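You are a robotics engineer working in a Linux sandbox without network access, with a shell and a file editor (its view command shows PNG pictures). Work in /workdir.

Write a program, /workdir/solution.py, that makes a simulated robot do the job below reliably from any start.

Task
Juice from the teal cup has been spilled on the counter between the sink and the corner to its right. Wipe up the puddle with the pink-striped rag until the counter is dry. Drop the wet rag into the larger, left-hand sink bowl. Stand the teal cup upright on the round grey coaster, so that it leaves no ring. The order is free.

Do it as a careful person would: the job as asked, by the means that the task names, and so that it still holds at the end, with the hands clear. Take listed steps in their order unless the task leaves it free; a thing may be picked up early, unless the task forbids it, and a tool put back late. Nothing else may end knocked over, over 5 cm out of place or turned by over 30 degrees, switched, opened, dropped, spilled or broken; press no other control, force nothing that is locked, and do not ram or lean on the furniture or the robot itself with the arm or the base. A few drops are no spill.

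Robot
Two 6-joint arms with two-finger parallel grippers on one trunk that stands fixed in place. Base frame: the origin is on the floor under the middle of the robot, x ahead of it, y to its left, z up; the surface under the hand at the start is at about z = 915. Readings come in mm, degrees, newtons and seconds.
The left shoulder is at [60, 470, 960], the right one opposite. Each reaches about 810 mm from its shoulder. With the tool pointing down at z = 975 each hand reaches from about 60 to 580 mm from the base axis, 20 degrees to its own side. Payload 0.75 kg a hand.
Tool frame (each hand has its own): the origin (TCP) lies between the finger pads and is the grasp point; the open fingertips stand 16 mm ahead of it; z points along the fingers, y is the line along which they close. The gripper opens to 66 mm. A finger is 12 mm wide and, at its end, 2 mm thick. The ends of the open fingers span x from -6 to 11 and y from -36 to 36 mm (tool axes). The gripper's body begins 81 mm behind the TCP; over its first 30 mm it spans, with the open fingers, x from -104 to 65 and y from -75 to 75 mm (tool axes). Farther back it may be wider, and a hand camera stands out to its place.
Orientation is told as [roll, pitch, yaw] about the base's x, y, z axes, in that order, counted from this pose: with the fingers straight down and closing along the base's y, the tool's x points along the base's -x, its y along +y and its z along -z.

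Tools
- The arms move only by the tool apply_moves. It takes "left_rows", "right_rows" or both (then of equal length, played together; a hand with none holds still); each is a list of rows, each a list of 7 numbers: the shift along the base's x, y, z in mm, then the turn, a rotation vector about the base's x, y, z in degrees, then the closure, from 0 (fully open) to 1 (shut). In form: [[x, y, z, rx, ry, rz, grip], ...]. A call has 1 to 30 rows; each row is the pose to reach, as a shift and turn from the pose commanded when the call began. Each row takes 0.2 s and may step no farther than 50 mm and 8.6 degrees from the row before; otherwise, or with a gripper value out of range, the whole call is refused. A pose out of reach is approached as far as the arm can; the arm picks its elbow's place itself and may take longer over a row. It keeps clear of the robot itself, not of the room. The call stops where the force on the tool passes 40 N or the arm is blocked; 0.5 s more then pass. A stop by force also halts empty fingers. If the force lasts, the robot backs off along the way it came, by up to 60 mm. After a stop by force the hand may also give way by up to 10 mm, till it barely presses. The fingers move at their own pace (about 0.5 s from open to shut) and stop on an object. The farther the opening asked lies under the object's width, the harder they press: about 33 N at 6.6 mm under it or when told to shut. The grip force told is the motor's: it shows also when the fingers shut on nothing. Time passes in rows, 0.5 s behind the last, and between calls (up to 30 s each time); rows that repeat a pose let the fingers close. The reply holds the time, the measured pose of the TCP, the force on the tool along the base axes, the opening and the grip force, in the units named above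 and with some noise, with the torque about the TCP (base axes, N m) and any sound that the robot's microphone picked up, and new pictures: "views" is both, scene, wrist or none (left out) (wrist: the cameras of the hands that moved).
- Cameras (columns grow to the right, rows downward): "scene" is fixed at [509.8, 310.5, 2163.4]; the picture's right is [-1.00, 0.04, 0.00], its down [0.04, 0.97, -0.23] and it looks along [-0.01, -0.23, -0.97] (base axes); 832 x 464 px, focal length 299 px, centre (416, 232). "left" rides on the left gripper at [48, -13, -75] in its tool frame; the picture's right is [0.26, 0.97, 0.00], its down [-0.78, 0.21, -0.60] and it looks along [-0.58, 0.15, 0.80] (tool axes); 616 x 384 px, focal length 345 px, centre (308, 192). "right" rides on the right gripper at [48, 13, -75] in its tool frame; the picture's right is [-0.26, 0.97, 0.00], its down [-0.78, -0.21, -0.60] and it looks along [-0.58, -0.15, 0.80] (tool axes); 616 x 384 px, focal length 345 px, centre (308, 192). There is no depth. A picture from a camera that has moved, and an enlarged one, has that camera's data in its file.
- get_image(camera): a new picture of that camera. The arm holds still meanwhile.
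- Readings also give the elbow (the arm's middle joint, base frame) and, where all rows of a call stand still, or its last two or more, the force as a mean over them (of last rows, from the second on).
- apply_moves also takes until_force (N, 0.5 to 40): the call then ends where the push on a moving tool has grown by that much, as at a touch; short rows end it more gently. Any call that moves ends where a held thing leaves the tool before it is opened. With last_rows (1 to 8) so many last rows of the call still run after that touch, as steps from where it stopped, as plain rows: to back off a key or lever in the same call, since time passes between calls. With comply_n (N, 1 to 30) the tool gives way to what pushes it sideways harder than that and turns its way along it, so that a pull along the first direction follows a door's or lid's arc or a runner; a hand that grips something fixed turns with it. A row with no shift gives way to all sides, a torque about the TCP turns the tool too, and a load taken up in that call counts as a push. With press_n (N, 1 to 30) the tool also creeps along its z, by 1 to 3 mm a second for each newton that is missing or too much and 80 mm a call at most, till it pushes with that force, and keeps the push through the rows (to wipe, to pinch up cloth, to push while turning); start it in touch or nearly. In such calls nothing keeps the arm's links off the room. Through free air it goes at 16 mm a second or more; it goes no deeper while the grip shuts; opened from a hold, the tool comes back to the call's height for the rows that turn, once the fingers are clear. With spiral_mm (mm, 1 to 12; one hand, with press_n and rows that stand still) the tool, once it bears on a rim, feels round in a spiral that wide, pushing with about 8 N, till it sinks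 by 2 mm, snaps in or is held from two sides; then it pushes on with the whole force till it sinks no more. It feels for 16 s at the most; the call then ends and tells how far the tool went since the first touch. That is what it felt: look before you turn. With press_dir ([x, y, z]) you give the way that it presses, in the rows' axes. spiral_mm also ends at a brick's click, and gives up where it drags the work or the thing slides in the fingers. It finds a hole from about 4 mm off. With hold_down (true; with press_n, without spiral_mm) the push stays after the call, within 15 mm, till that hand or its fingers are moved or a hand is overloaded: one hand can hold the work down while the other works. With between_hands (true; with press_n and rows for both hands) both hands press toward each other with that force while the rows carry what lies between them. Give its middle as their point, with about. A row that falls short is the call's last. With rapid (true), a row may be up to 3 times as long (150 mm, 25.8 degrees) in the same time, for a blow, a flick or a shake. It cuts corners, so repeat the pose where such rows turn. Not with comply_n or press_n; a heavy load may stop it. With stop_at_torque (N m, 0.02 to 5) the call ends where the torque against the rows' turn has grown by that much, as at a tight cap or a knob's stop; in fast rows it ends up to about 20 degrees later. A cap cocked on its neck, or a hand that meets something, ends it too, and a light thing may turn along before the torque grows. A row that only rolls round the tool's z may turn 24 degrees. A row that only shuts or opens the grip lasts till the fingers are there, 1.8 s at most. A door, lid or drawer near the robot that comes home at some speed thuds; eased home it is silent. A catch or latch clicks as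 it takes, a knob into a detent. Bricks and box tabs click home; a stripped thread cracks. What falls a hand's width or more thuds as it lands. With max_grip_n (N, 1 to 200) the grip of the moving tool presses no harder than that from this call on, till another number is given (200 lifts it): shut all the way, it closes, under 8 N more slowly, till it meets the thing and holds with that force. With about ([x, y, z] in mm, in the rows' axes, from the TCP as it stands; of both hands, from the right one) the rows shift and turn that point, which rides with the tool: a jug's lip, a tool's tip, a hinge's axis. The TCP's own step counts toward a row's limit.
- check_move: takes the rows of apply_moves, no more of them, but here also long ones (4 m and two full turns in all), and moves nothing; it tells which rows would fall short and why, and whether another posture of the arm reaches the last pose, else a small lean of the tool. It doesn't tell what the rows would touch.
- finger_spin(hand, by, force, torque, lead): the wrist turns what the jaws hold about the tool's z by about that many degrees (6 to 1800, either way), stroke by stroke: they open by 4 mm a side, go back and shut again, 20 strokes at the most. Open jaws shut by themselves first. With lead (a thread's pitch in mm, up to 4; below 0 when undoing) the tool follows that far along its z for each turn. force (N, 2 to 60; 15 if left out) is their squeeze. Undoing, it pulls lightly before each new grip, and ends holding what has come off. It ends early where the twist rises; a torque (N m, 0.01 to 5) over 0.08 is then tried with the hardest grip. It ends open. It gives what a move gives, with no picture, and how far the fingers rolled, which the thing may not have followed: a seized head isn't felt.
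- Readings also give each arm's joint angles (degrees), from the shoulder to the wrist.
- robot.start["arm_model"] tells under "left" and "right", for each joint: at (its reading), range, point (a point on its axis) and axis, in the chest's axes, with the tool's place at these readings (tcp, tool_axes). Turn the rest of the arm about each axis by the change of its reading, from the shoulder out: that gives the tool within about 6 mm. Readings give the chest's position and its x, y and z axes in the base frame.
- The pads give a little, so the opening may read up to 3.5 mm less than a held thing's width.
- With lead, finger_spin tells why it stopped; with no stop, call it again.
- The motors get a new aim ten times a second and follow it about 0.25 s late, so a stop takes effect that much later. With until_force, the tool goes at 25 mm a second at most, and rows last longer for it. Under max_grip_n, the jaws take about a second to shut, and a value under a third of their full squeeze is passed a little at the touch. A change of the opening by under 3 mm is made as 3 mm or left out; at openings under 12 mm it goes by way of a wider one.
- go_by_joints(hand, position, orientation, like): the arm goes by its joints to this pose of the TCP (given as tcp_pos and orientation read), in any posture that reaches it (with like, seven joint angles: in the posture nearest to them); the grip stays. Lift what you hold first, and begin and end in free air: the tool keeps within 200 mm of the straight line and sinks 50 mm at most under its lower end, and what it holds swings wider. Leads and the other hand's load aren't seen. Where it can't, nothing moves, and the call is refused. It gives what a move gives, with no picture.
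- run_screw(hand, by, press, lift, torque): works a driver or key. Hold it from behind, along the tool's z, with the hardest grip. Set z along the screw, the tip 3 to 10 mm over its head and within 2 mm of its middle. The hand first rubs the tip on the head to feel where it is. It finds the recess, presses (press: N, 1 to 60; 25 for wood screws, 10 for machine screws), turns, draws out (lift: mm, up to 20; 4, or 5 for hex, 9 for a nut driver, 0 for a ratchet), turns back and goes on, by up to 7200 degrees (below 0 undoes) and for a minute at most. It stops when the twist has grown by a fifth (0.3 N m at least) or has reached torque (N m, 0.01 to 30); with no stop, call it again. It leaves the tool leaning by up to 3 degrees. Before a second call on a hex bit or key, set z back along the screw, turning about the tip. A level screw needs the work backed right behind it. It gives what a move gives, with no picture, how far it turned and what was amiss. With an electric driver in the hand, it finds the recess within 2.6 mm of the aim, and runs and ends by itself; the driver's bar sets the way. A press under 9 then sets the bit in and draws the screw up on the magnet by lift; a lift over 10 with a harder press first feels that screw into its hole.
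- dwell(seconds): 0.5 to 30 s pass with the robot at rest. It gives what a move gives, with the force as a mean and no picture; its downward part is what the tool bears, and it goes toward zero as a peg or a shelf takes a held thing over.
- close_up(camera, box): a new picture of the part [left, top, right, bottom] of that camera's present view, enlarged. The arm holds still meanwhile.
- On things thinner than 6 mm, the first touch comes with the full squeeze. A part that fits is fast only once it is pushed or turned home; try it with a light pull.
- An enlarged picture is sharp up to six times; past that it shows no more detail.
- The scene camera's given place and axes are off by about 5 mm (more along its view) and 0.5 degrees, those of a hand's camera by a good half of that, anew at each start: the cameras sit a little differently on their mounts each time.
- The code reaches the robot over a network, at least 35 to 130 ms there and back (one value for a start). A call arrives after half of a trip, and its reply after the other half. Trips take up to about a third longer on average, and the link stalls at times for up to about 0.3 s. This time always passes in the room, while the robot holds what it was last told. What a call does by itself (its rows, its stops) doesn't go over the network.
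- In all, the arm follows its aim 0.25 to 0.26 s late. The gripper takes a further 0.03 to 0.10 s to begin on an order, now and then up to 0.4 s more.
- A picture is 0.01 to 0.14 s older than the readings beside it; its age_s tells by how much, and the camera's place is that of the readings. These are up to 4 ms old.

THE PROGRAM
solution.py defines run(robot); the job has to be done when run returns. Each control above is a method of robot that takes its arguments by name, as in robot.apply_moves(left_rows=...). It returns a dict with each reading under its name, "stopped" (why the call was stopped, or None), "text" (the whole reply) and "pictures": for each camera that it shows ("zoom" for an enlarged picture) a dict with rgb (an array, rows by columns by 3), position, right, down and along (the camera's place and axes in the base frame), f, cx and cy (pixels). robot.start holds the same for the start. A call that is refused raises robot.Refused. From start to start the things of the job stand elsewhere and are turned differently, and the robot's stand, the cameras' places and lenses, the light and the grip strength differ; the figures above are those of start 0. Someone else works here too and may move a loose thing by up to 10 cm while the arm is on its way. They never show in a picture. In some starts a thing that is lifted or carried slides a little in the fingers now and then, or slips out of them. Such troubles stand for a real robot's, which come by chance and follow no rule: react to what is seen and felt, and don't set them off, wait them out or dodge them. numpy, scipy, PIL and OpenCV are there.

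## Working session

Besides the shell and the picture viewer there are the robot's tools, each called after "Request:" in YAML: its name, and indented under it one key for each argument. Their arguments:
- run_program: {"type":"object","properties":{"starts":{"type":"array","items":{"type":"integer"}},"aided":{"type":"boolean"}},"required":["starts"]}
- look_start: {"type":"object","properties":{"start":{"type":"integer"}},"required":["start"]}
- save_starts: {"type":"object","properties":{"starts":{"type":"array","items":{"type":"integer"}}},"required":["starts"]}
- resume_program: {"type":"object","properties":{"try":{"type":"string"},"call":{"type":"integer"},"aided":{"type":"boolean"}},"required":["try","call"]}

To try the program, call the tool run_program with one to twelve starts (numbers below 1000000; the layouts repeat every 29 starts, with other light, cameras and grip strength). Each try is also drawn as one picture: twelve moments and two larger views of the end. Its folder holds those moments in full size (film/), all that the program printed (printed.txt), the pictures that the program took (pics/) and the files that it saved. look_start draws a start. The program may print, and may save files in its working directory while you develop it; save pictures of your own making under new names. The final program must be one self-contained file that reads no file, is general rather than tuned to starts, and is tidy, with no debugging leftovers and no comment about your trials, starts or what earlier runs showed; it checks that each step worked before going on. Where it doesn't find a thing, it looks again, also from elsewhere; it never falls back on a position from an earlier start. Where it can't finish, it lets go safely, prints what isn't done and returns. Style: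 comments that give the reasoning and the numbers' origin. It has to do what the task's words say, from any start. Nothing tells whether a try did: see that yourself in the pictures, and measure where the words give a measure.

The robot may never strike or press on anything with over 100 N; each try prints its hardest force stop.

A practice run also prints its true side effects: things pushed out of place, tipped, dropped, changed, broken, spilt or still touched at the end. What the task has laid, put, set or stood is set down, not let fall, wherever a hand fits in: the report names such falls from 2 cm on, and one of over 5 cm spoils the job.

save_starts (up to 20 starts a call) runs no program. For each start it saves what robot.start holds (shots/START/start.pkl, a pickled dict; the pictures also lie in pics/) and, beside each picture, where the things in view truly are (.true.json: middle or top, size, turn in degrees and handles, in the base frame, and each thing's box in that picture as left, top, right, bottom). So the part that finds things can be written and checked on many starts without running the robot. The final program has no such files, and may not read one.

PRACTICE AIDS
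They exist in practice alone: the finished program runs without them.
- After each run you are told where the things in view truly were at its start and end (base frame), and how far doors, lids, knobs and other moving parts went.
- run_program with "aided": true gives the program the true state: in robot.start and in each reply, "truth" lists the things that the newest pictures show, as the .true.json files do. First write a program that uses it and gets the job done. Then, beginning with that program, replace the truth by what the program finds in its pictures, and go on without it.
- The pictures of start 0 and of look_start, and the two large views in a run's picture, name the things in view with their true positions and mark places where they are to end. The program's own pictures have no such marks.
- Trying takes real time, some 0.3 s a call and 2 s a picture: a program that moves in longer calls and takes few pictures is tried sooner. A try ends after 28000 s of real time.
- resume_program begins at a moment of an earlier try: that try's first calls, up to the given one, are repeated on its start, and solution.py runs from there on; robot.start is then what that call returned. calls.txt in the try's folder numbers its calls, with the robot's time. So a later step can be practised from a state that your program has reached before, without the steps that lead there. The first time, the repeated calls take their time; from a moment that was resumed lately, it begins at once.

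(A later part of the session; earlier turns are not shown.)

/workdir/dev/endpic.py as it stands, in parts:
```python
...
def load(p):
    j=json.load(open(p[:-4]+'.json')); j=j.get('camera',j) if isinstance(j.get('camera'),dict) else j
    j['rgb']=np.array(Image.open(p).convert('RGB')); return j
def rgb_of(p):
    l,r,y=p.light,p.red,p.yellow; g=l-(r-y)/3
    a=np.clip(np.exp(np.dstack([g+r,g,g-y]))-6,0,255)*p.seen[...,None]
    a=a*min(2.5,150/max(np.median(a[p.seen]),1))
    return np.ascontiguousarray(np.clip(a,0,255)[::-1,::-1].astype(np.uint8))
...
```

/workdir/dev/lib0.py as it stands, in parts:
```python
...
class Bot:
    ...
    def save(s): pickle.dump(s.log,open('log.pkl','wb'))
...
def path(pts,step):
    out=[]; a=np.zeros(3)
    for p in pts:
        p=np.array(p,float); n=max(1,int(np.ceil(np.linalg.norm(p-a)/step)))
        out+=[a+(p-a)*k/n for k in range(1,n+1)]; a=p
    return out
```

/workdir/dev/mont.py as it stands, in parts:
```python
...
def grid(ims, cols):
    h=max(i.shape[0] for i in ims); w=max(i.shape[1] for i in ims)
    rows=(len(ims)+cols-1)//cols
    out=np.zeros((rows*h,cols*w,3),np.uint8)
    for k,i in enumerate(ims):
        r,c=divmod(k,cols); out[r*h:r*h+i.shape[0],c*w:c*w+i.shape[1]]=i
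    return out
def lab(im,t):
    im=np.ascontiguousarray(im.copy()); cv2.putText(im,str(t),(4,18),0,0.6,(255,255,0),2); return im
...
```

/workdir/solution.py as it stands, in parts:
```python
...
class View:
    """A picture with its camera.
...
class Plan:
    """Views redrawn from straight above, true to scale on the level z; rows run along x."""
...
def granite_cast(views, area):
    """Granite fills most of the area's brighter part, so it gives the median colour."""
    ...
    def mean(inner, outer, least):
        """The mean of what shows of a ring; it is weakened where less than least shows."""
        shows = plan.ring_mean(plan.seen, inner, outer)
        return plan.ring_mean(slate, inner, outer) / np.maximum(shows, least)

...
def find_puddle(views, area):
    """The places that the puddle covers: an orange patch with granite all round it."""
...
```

View /workdir/dev/a.png

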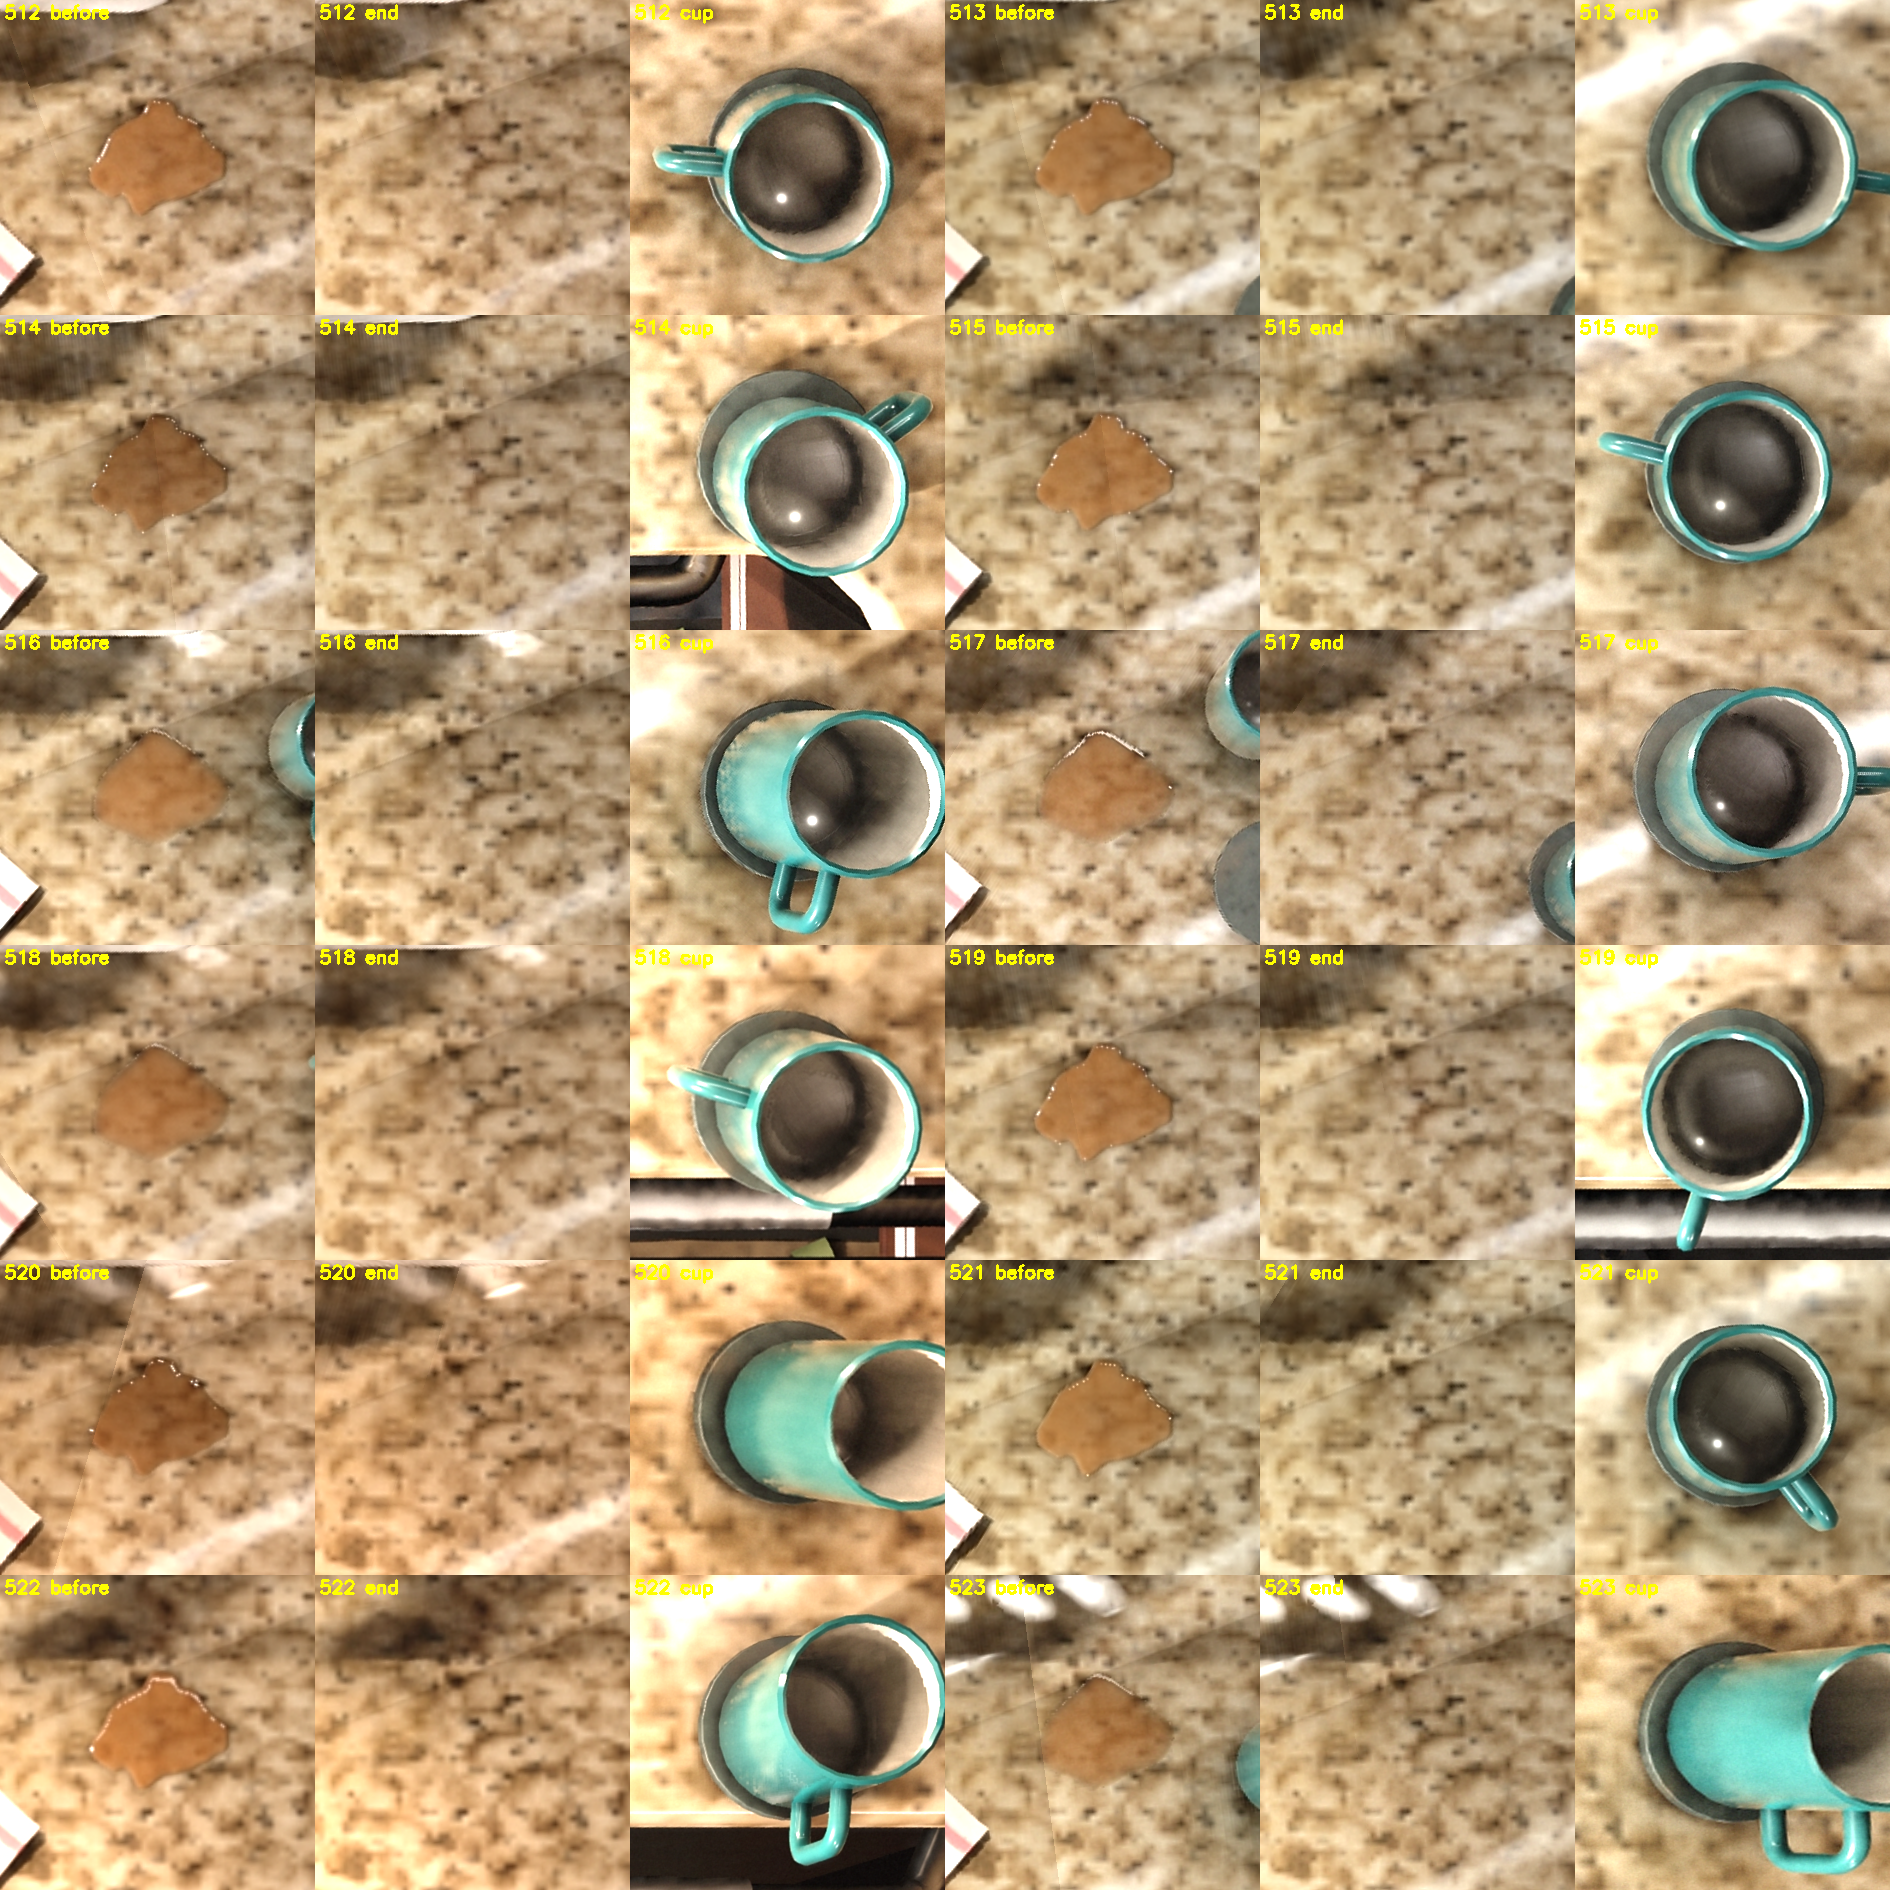

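Request:
run_program:
  starts: [524,525,526,527,528]
  aided: false

```text
start 524: the program ran to its end; ended at 137 s after 97 calls; force stops 0; side effects: none; picture: runs/025_start524/film.png
truly, at the start (base frame, mm): pink rag middle [389.0, -41.0, 922.0], its own corners [[426.0, 74.0, 920.0], [513.0, -20.0, 918.0], [391.0, -176.0, 919.0], [257.0, -31.0, 919.0]], 86% lying open; sink middle [543.0, 634.0, 775.0], turned -90.0 degrees; teal coffee cup middle [522.0, -573.0, 958.0], turned 0.0 degrees; slate coaster middle [461.0, -388.0, 918.0], turned 57.0 degrees; frosted food box middle [660.0, -228.0, 1005.0], turned -90.0 degrees; long red box lid middle [660.0, -184.0, 1005.0], turned -90.0 degrees; dessert spoon middle [598.0, 66.0, 1008.0], turned 92.0 degrees; red box lid middle [655.0, -160.0, 991.0], turned -90.0 degrees; dessert spoon middle [613.0, 66.0, 1008.0], turned 93.0 degrees; dessert spoon middle [627.0, 66.0, 1008.0], turned 93.0 degrees; blender jug middle [706.0, -432.0, 1030.0], turned -98.0 degrees; blender beater middle [710.0, -405.0, 951.0], turned to 0.0 degrees (shut 0.0, open 360.0); red beaker middle [636.0, -51.0, 968.0], turned -92.0 degrees; small steel bowl middle [672.0, -58.0, 1039.0], turned -67.0 degrees; white dish rack middle [700.0, -100.0, 978.0], turned -90.0 degrees; white picnic plate middle [801.0, -200.0, 1004.0], turned -73.0 degrees
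truly, at the end (base frame, mm): pink rag middle [466.0, 603.0, 692.0], its own corners [[381.0, 673.0, 684.0], [424.0, 658.0, 682.0], [521.0, 635.0, 684.0], [429.0, 598.0, 682.0]], 47% lying open; sink middle [543.0, 634.0, 775.0], turned -90.0 degrees; teal coffee cup middle [473.0, -390.0, 964.0], turned -2.0 degrees; slate coaster middle [461.0, -388.0, 918.0], turned 57.0 degrees
truly, parts that move: blender beater turns from 0 (shut) to 360 (open) degrees: 0 at the start, 0 to 0 on the way, 0 at the end; swivel spout turns from -49 (shut) to 21 (open) degrees: 0 at the start, 0 to 0 on the way, 0 at the end

start 525: the program ran to its end; ended at 165 s after 107 calls; force stops 0; side effects: none; picture: runs/025_start525/film.png
truly, at the start (base frame, mm): pink rag middle [389.0, -41.0, 922.0], its own corners [[426.0, 74.0, 920.0], [513.0, -19.0, 918.0], [392.0, -176.0, 919.0], [257.0, -30.0, 919.0]], 86% lying open; sink middle [543.0, 634.0, 775.0], turned -90.0 degrees; teal coffee cup middle [453.0, -466.0, 958.0], turned 51.0 degrees; slate coaster middle [301.0, -401.0, 918.0], turned 29.0 degrees; blue sponge middle [500.0, 413.0, 889.0]; frosted food box middle [660.0, -228.0, 1005.0], turned -90.0 degrees; long red box lid middle [660.0, -184.0, 1005.0], turned -90.0 degrees; swivel spout middle [746.0, 512.0, 1137.0], turned to 0.0 degrees (shut -49.0, open 21.0); red box lid middle [655.0, -160.0, 991.0], turned -90.0 degrees; red beaker middle [636.0, -51.0, 968.0], turned -92.0 degrees; small steel bowl middle [672.0, -58.0, 1039.0], turned -67.0 degrees; note card middle [796.0, 436.0, 1066.0], turned -82.0 degrees; blender lid middle [710.0, -405.0, 1159.0], turned -98.0 degrees; blender jug middle [706.0, -432.0,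 1030.0], turned -98.0 degrees; fork middle [588.0, 848.0, 1026.0], turned -90.0 degrees; white dish rack middle [700.0, -100.0, 978.0], turned -90.0 degrees
truly, at the end (base frame, mm): pink rag middle [507.0, 630.0, 692.0], its own corners [[455.0, 558.0, 682.0], [481.0, 570.0, 688.0], [442.0, 646.0, 682.0], [440.0, 618.0, 682.0]], 36% lying open; sink middle [543.0, 634.0, 775.0], turned -90.0 degrees; teal coffee cup middle [304.0, -386.0, 964.0], turned 67.0 degrees; slate coaster middle [301.0, -401.0, 918.0], turned 29.0 degrees; dishwasher power button middle [253.0, -380.0, 853.0], slid to -0.0 (shut 0.0, open 3.0)
truly, parts that move: swivel spout turns from -49 (shut) to 21 (open) degrees: 0 at the start, 0 to 0 on the way, 0 at the end; blender beater turns from 0 (shut) to 360 (open) degrees: 0 at the start, 0 to 0 on the way, 0 at the end; dishwasher power button slides from 0 (shut) to 3 (open) mm: -0 at the start, -0 to -0 on the way, -0 at the end

start 526: the program ran to its end; ended at 167 s after 112 calls; force stops 0; side effects: none; picture: runs/025_start526/film.png
truly, at the start (base frame, mm): pink rag middle [439.0, -91.0, 922.0], its own corners [[476.0, 24.0, 920.0], [563.0, -70.0, 918.0], [441.0, -226.0, 919.0], [307.0, -81.0, 919.0]], 86% lying open; sink middle [593.0, 584.0, 775.0], turned -90.0 degrees; teal coffee cup middle [546.0, -557.0, 958.0], turned -59.0 degrees; slate coaster middle [374.0, -352.0, 918.0], turned 113.0 degrees; blue sponge middle [550.0, 363.0, 889.0]; frosted food box middle [710.0, -278.0, 1005.0], turned -90.0 degrees; long red box lid middle [710.0, -234.0, 1005.0], turned -90.0 degrees; red box lid middle [705.0, -210.0, 991.0], turned -90.0 degrees
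truly, at the end (base frame, mm): pink rag middle [576.0, 605.0, 697.0], its own corners [[500.0, 640.0, 688.0], [524.0, 622.0, 684.0], [537.0, 595.0, 682.0], [524.0, 575.0, 683.0]], 29% lying open; sink middle [593.0, 584.0, 775.0], turned -90.0 degrees; teal coffee cup middle [382.0, -357.0, 964.0], turned -46.0 degrees; slate coaster middle [374.0, -352.0, 918.0], turned 113.0 degrees; dishwasher power button middle [302.0, -430.0, 853.0], slid to -0.0 (shut 0.0, open 3.0)
truly, parts that move: blender beater turns from 0 (shut) to 360 (open) degrees: 0 at the start, 0 to 0 on the way, 0 at the end; swivel spout turns from -49 (shut) to 21 (open) degrees: 0 at the start, 0 to 0 on the way, 0 at the end; dishwasher power button slides from 0 (shut) to 3 (open) mm: -0 at the start, -0 to -0 on the way, -0 at the end

start 527: the program ran to its end; ended at 127 s after 79 calls; force stops 0; side effects: none; picture: runs/025_start527/film.png
truly, at the start (base frame, mm): pink rag middle [389.0, -41.0, 922.0], its own corners [[426.0, 74.0, 920.0], [513.0, -19.0, 918.0], [392.0, -176.0, 919.0], [257.0, -30.0, 919.0]], 86% lying open; sink middle [543.0, 634.0, 775.0], turned -90.0 degrees; teal coffee cup middle [465.0, -537.0, 958.0], turned 82.0 degrees; slate coaster middle [280.0, -567.0, 918.0], turned -77.0 degrees; dessert spoon middle [598.0, 66.0, 1008.0], turned 92.0 degrees; dessert spoon middle [612.0, 66.0, 1008.0], turned 93.0 degrees; dessert spoon middle [627.0, 66.0, 1008.0], turned 93.0 degrees; dessert spoon middle [641.0, 66.0, 1008.0], turned 94.0 degrees; red beaker middle [636.0, -51.0, 968.0], turned -92.0 degrees; small steel bowl middle [672.0, -58.0, 1039.0], turned -67.0 degrees; long red box lid middle [660.0, -184.0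, 1005.0], turned -90.0 degrees; frosted food box middle [660.0, -228.0, 1005.0], turned -90.0 degrees; red box lid middle [655.0, -160.0, 991.0], turned -90.0 degrees; white dish rack middle [700.0, -100.0, 978.0], turned -90.0 degrees
truly, at the end (base frame, mm): pink rag middle [509.0, 624.0, 692.0], its own corners [[440.0, 670.0, 691.0], [442.0, 656.0, 682.0], [456.0, 599.0, 682.0], [451.0, 576.0, 682.0]], 37% lying open; sink middle [543.0, 634.0, 775.0], turned -90.0 degrees; teal coffee cup middle [283.0, -557.0, 964.0], turned 77.0 degrees; slate coaster middle [280.0, -567.0, 918.0], turned -77.0 degrees
truly, parts that move: blender beater turns from 0 (shut) to 360 (open) degrees: 0 at the start, 0 to 0 on the way, 0 at the end; swivel spout turns from -49 (shut) to 21 (open) degrees: 0 at the start, 0 to 0 on the way, 0 at the end

start 528: the program ran to its end; ended at 127 s after 78 calls; force stops 0; side effects: none; picture: runs/025_start528/film.png
truly, at the start (base frame, mm): pink rag middle [439.0, -41.0, 922.0], its own corners [[476.0, 74.0, 920.0], [563.0, -20.0, 918.0], [441.0, -176.0, 919.0], [307.0, -31.0, 919.0]], 86% lying open; sink middle [593.0, 634.0, 775.0], turned -90.0 degrees; teal coffee cup middle [547.0, -515.0, 958.0], turned -3.0 degrees; slate coaster middle [410.0, -401.0, 918.0], turned -33.0 degrees; dessert spoon middle [648.0, 66.0, 1008.0], turned 92.0 degrees; dessert spoon middle [663.0, 66.0, 1008.0], turned 93.0 degrees; clean sign magnet middle [303.0, -55.0, 725.0], turned -90.0 degrees; dessert spoon middle [677.0, 66.0, 1008.0], turned 93.0 degrees; dessert spoon middle [691.0, 66.0, 1008.0], turned 94.0 degrees; long red box lid middle [710.0, -184.0, 1005.0], turned -90.0 degrees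; red box lid middle [705.0, -160.0, 991.0], turned -90.0 degrees; frosted food box middle [710.0, -228.0, 1005.0], turned -90.0 degrees; red beaker middle [686.0, -51.0, 968.0], turned -92.0 degrees; small steel bowl middle [722.0, -58.0, 1039.0], turned -67.0 degrees
truly, at the end (base frame, mm): pink rag middle [550.0, 632.0, 696.0], its own corners [[479.0, 707.0, 692.0], [486.0, 606.0, 692.0], [512.0, 600.0, 682.0], [496.0, 596.0, 682.0]], 33% lying open; sink middle [593.0, 634.0, 775.0], turned -90.0 degrees; teal coffee cup middle [426.0, -406.0, 964.0], turned -18.0 degrees; slate coaster middle [410.0, -401.0, 918.0], turned -32.0 degrees; dishwasher power button middle [302.0, -380.0, 853.0], slid to -0.0 (shut 0.0, open 3.0); dishwasher start button middle [302.0, -420.0, 853.0], slid to -0.0 (shut 0.0, open 3.0)
truly, parts that move: blender beater turns from 0 (shut) to 360 (open) degrees: 0 at the start, 0 to 0 on the way, 0 at the end; swivel spout turns from -49 (shut) to 21 (open) degrees: 0 at the start, 0 to 0 on the way, 0 at the end; dishwasher power button slides from 0 (shut) to 3 (open) mm: -0 at the start, -0 to -0 on the way, -0 at the end; dishwasher start button slides from 0 (shut) to 3 (open) mm: -0 at the start, -0 to -0 on the way, -0 at the end
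```

```bash
cd /workdir && python - <<'EOF'
import numpy as np
R={524:((473,-390),-2,(461,-388)),525:((304,-386),67,(301,-401)),526:((382,-357),-46,(374,-352)),527:((283,-557),77,(280,-567)),528:((426,-406),-18,(410,-401))}
for s,(c,y,k) in R.items():
    h=np.array([np.cos(np.radians(y)),np.sin(np.radians(y))])
    print(s,[round(float(np.linalg.norm(np.array(c)-d*h-k)),1) for d in (16,17,18)])
EOF
python dev/endpic.py 025
```

```text
524 [4.2, 5.2, 6.1]
525 [3.3, 3.7, 4.3]
526 [7.2, 8.2, 9.1]
527 [5.6, 6.6, 7.6]
528 [0.8, 0.3, 1.3]
```

View /workdir/dev/a.png

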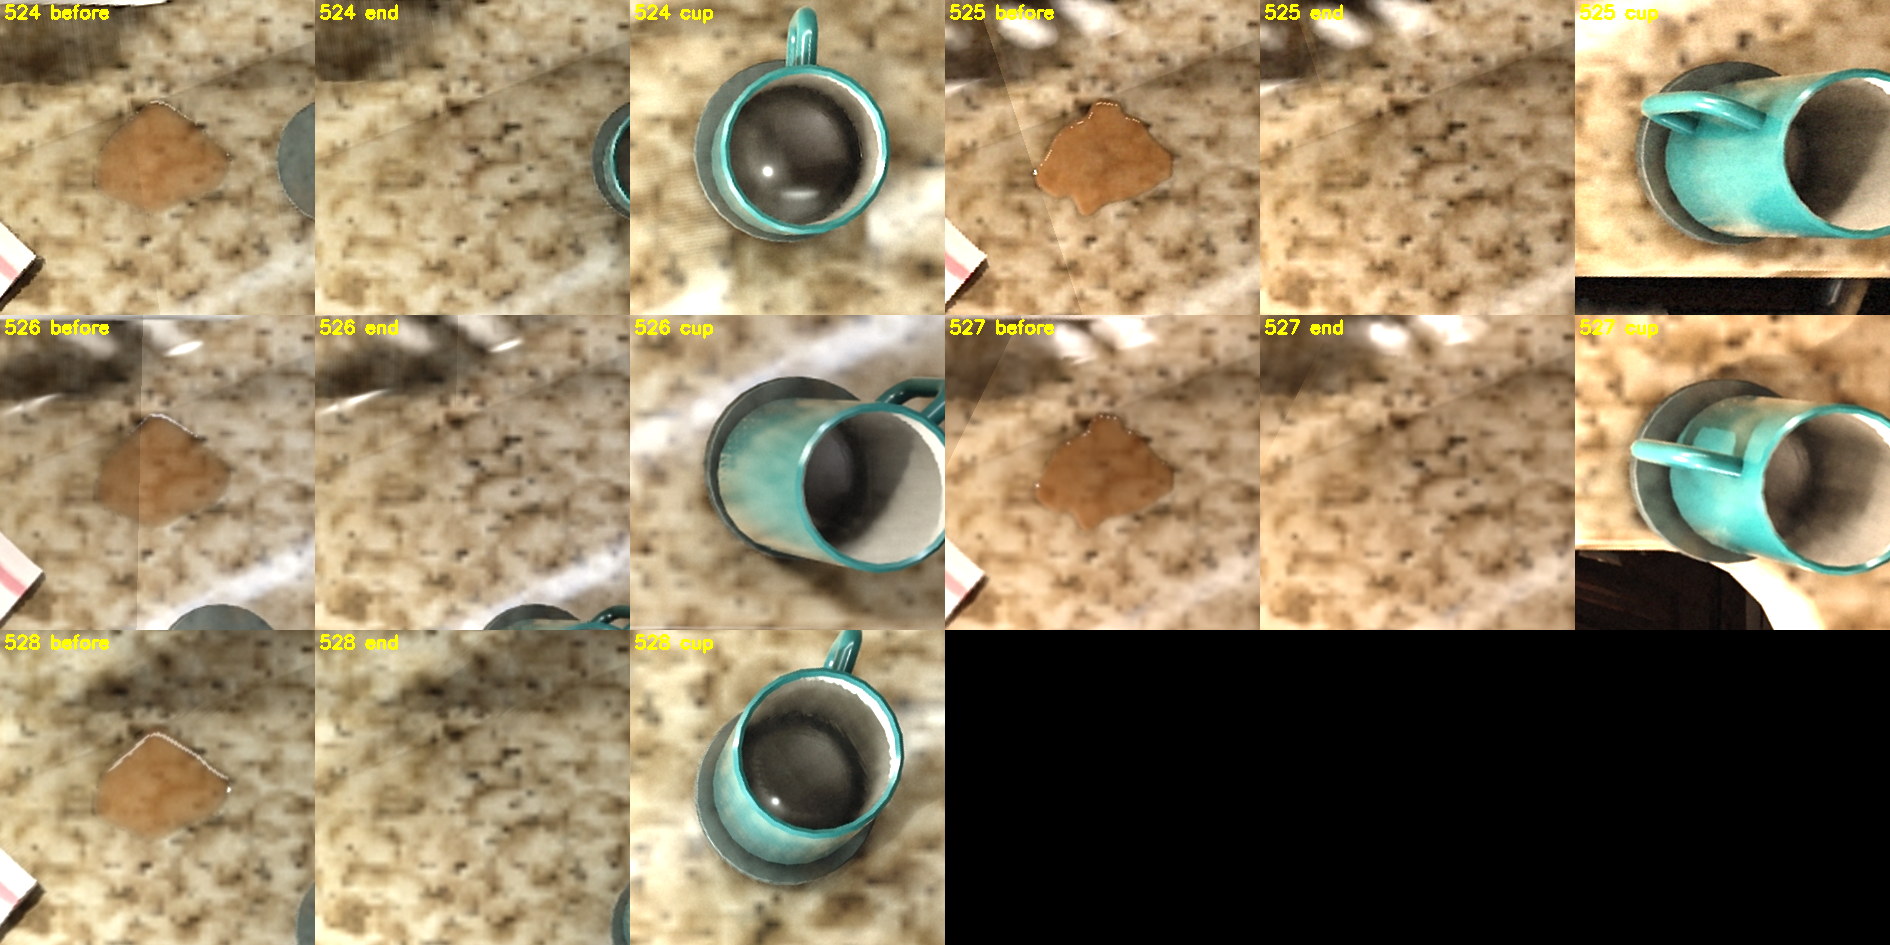

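```bash
cd /workdir && md5sum solution.py runs/02[345]_*/solution.py | cut -c1-32 | sort | uniq -c && grep -l "Not done\|Given up" runs/02[345]_*/printed.txt; grep -c "slipped" runs/02[345]_*/printed.txt | grep -v ':0'; cat > dev/t_wide.py <<'EOF'
import sys; sys.path.insert(0,'/workdir/dev')
from endpic import *
ims=[]
for d in sorted(glob.glob('/workdir/runs/02[345]_start*')):
    Z=sorted(glob.glob(d+'/pics/*_zoom.png')); P=[load(z) for z in Z]
    k=max(i for i in range(len(P)-1) if abs(P[i]['f']-P[0]['f'])<1 and abs(P[i]['cx']-P[0]['cx'])<1)
    V=[S.View(p,(0,0)) for p in P[:2]]; cast=S.granite_cast(V,S.RIGHT_AREA)
    for v in V: v.cast=cast
    c=S.find_puddle(V,S.RIGHT_AREA).mean(axis=0)
    area=(c[:2]+[-190,-180],c[:2]+[80,340])
    ims.append(lab(rgb_of(S.Plan([S.View(p,(0,0)) for p in P[k:k+2]],area,915,1.3)),d.split('start')[-1]))
h=min(i.shape[0] for i in ims); w=min(i.shape[1] for i in ims)
Image.fromarray(grid([i[:h,:w] for i in ims],5)).save('/workdir/dev/b.png')
EOF
python dev/t_wide.py; rm -rf __pycache__; ls
```

```text
     30 75dc4a8708522a55426098a1be7db8b9
runs/023_start508/printed.txt:1
runs/023_start510/printed.txt:1
runs/024_start513/printed.txt:1
dev
pics
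runs
shots
solution.py
start0
```

View /workdir/dev/b.png

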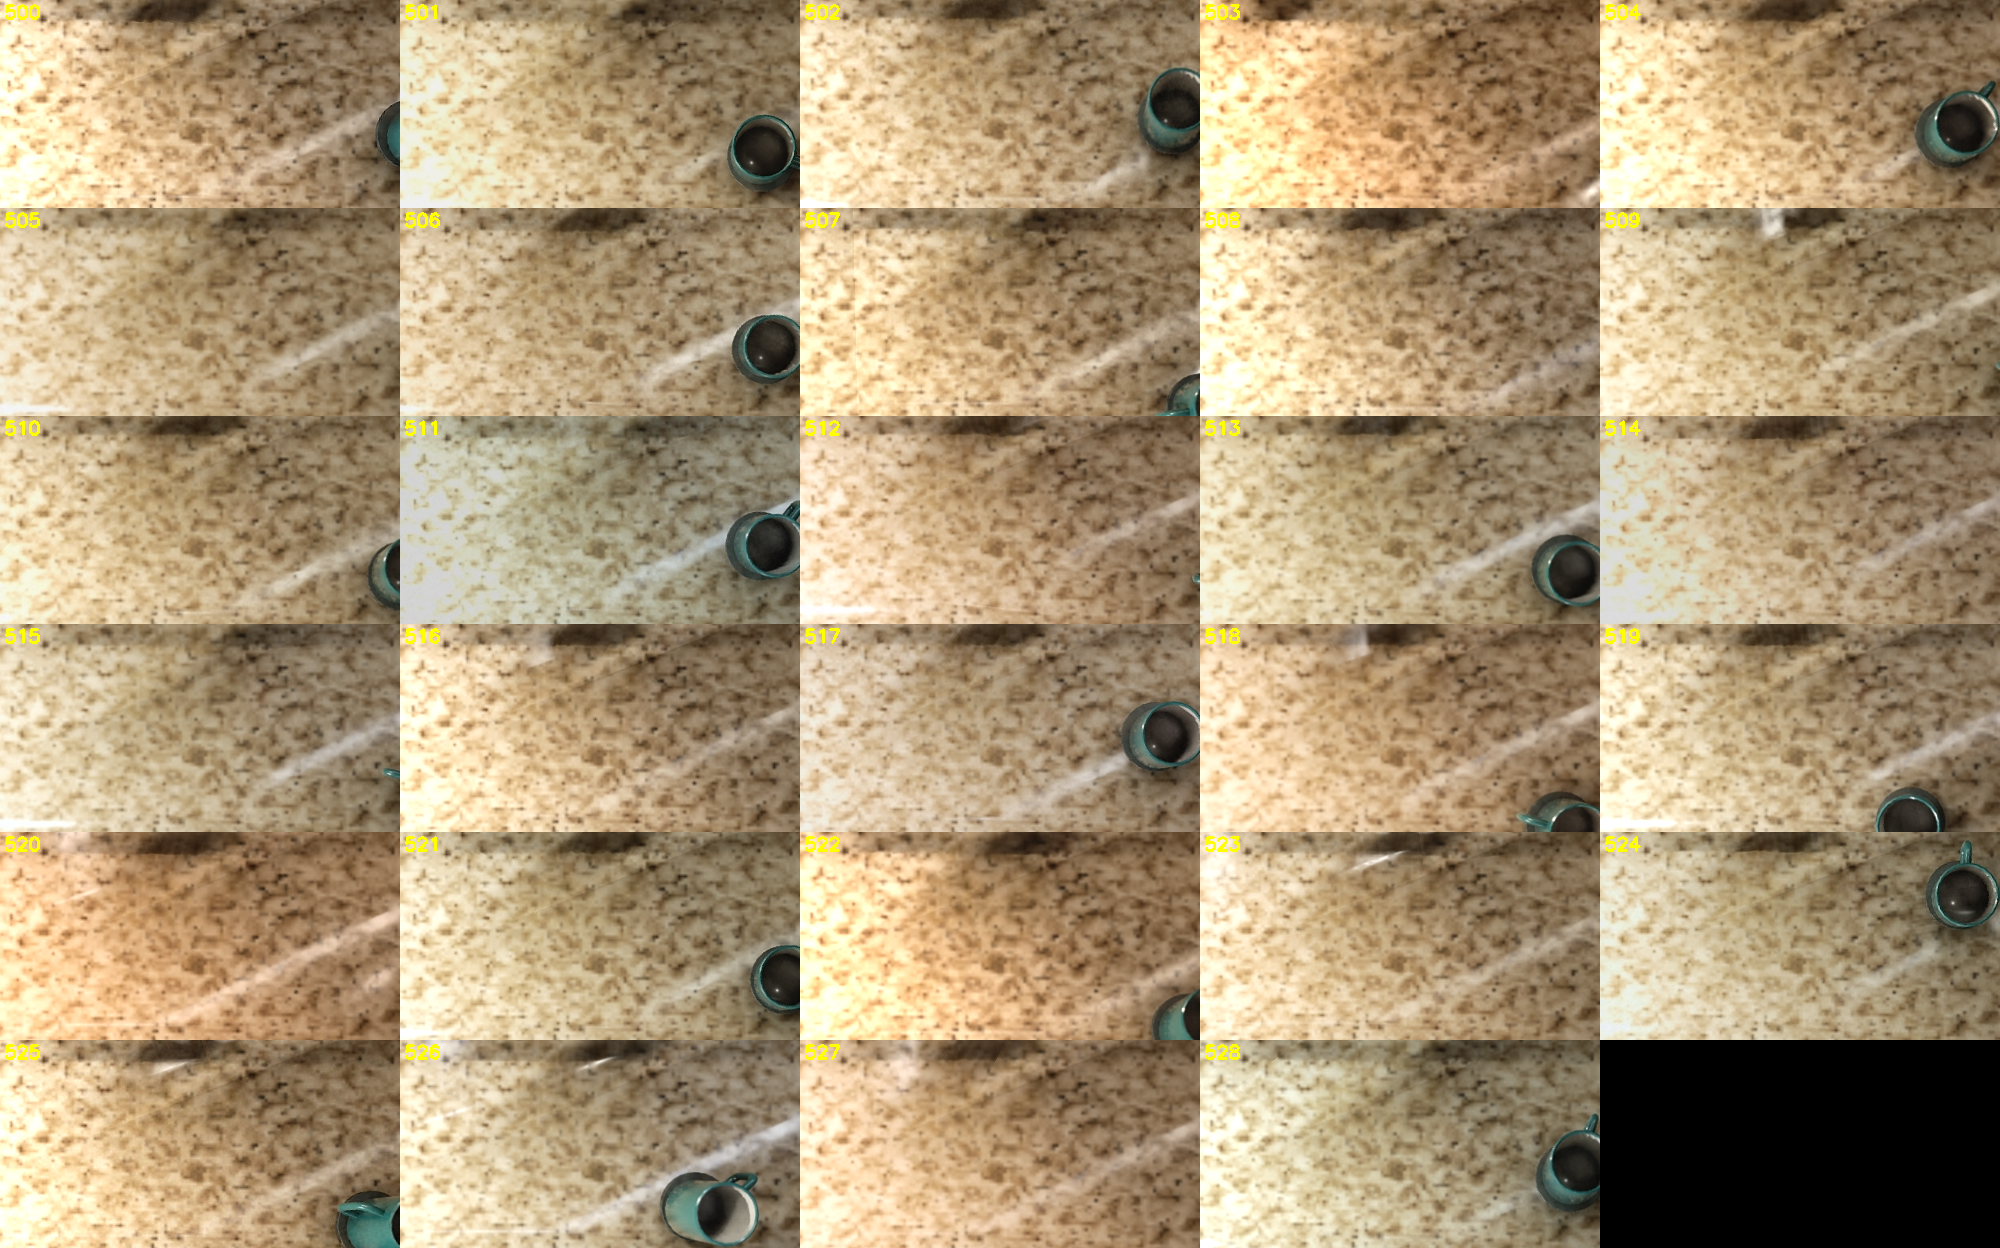

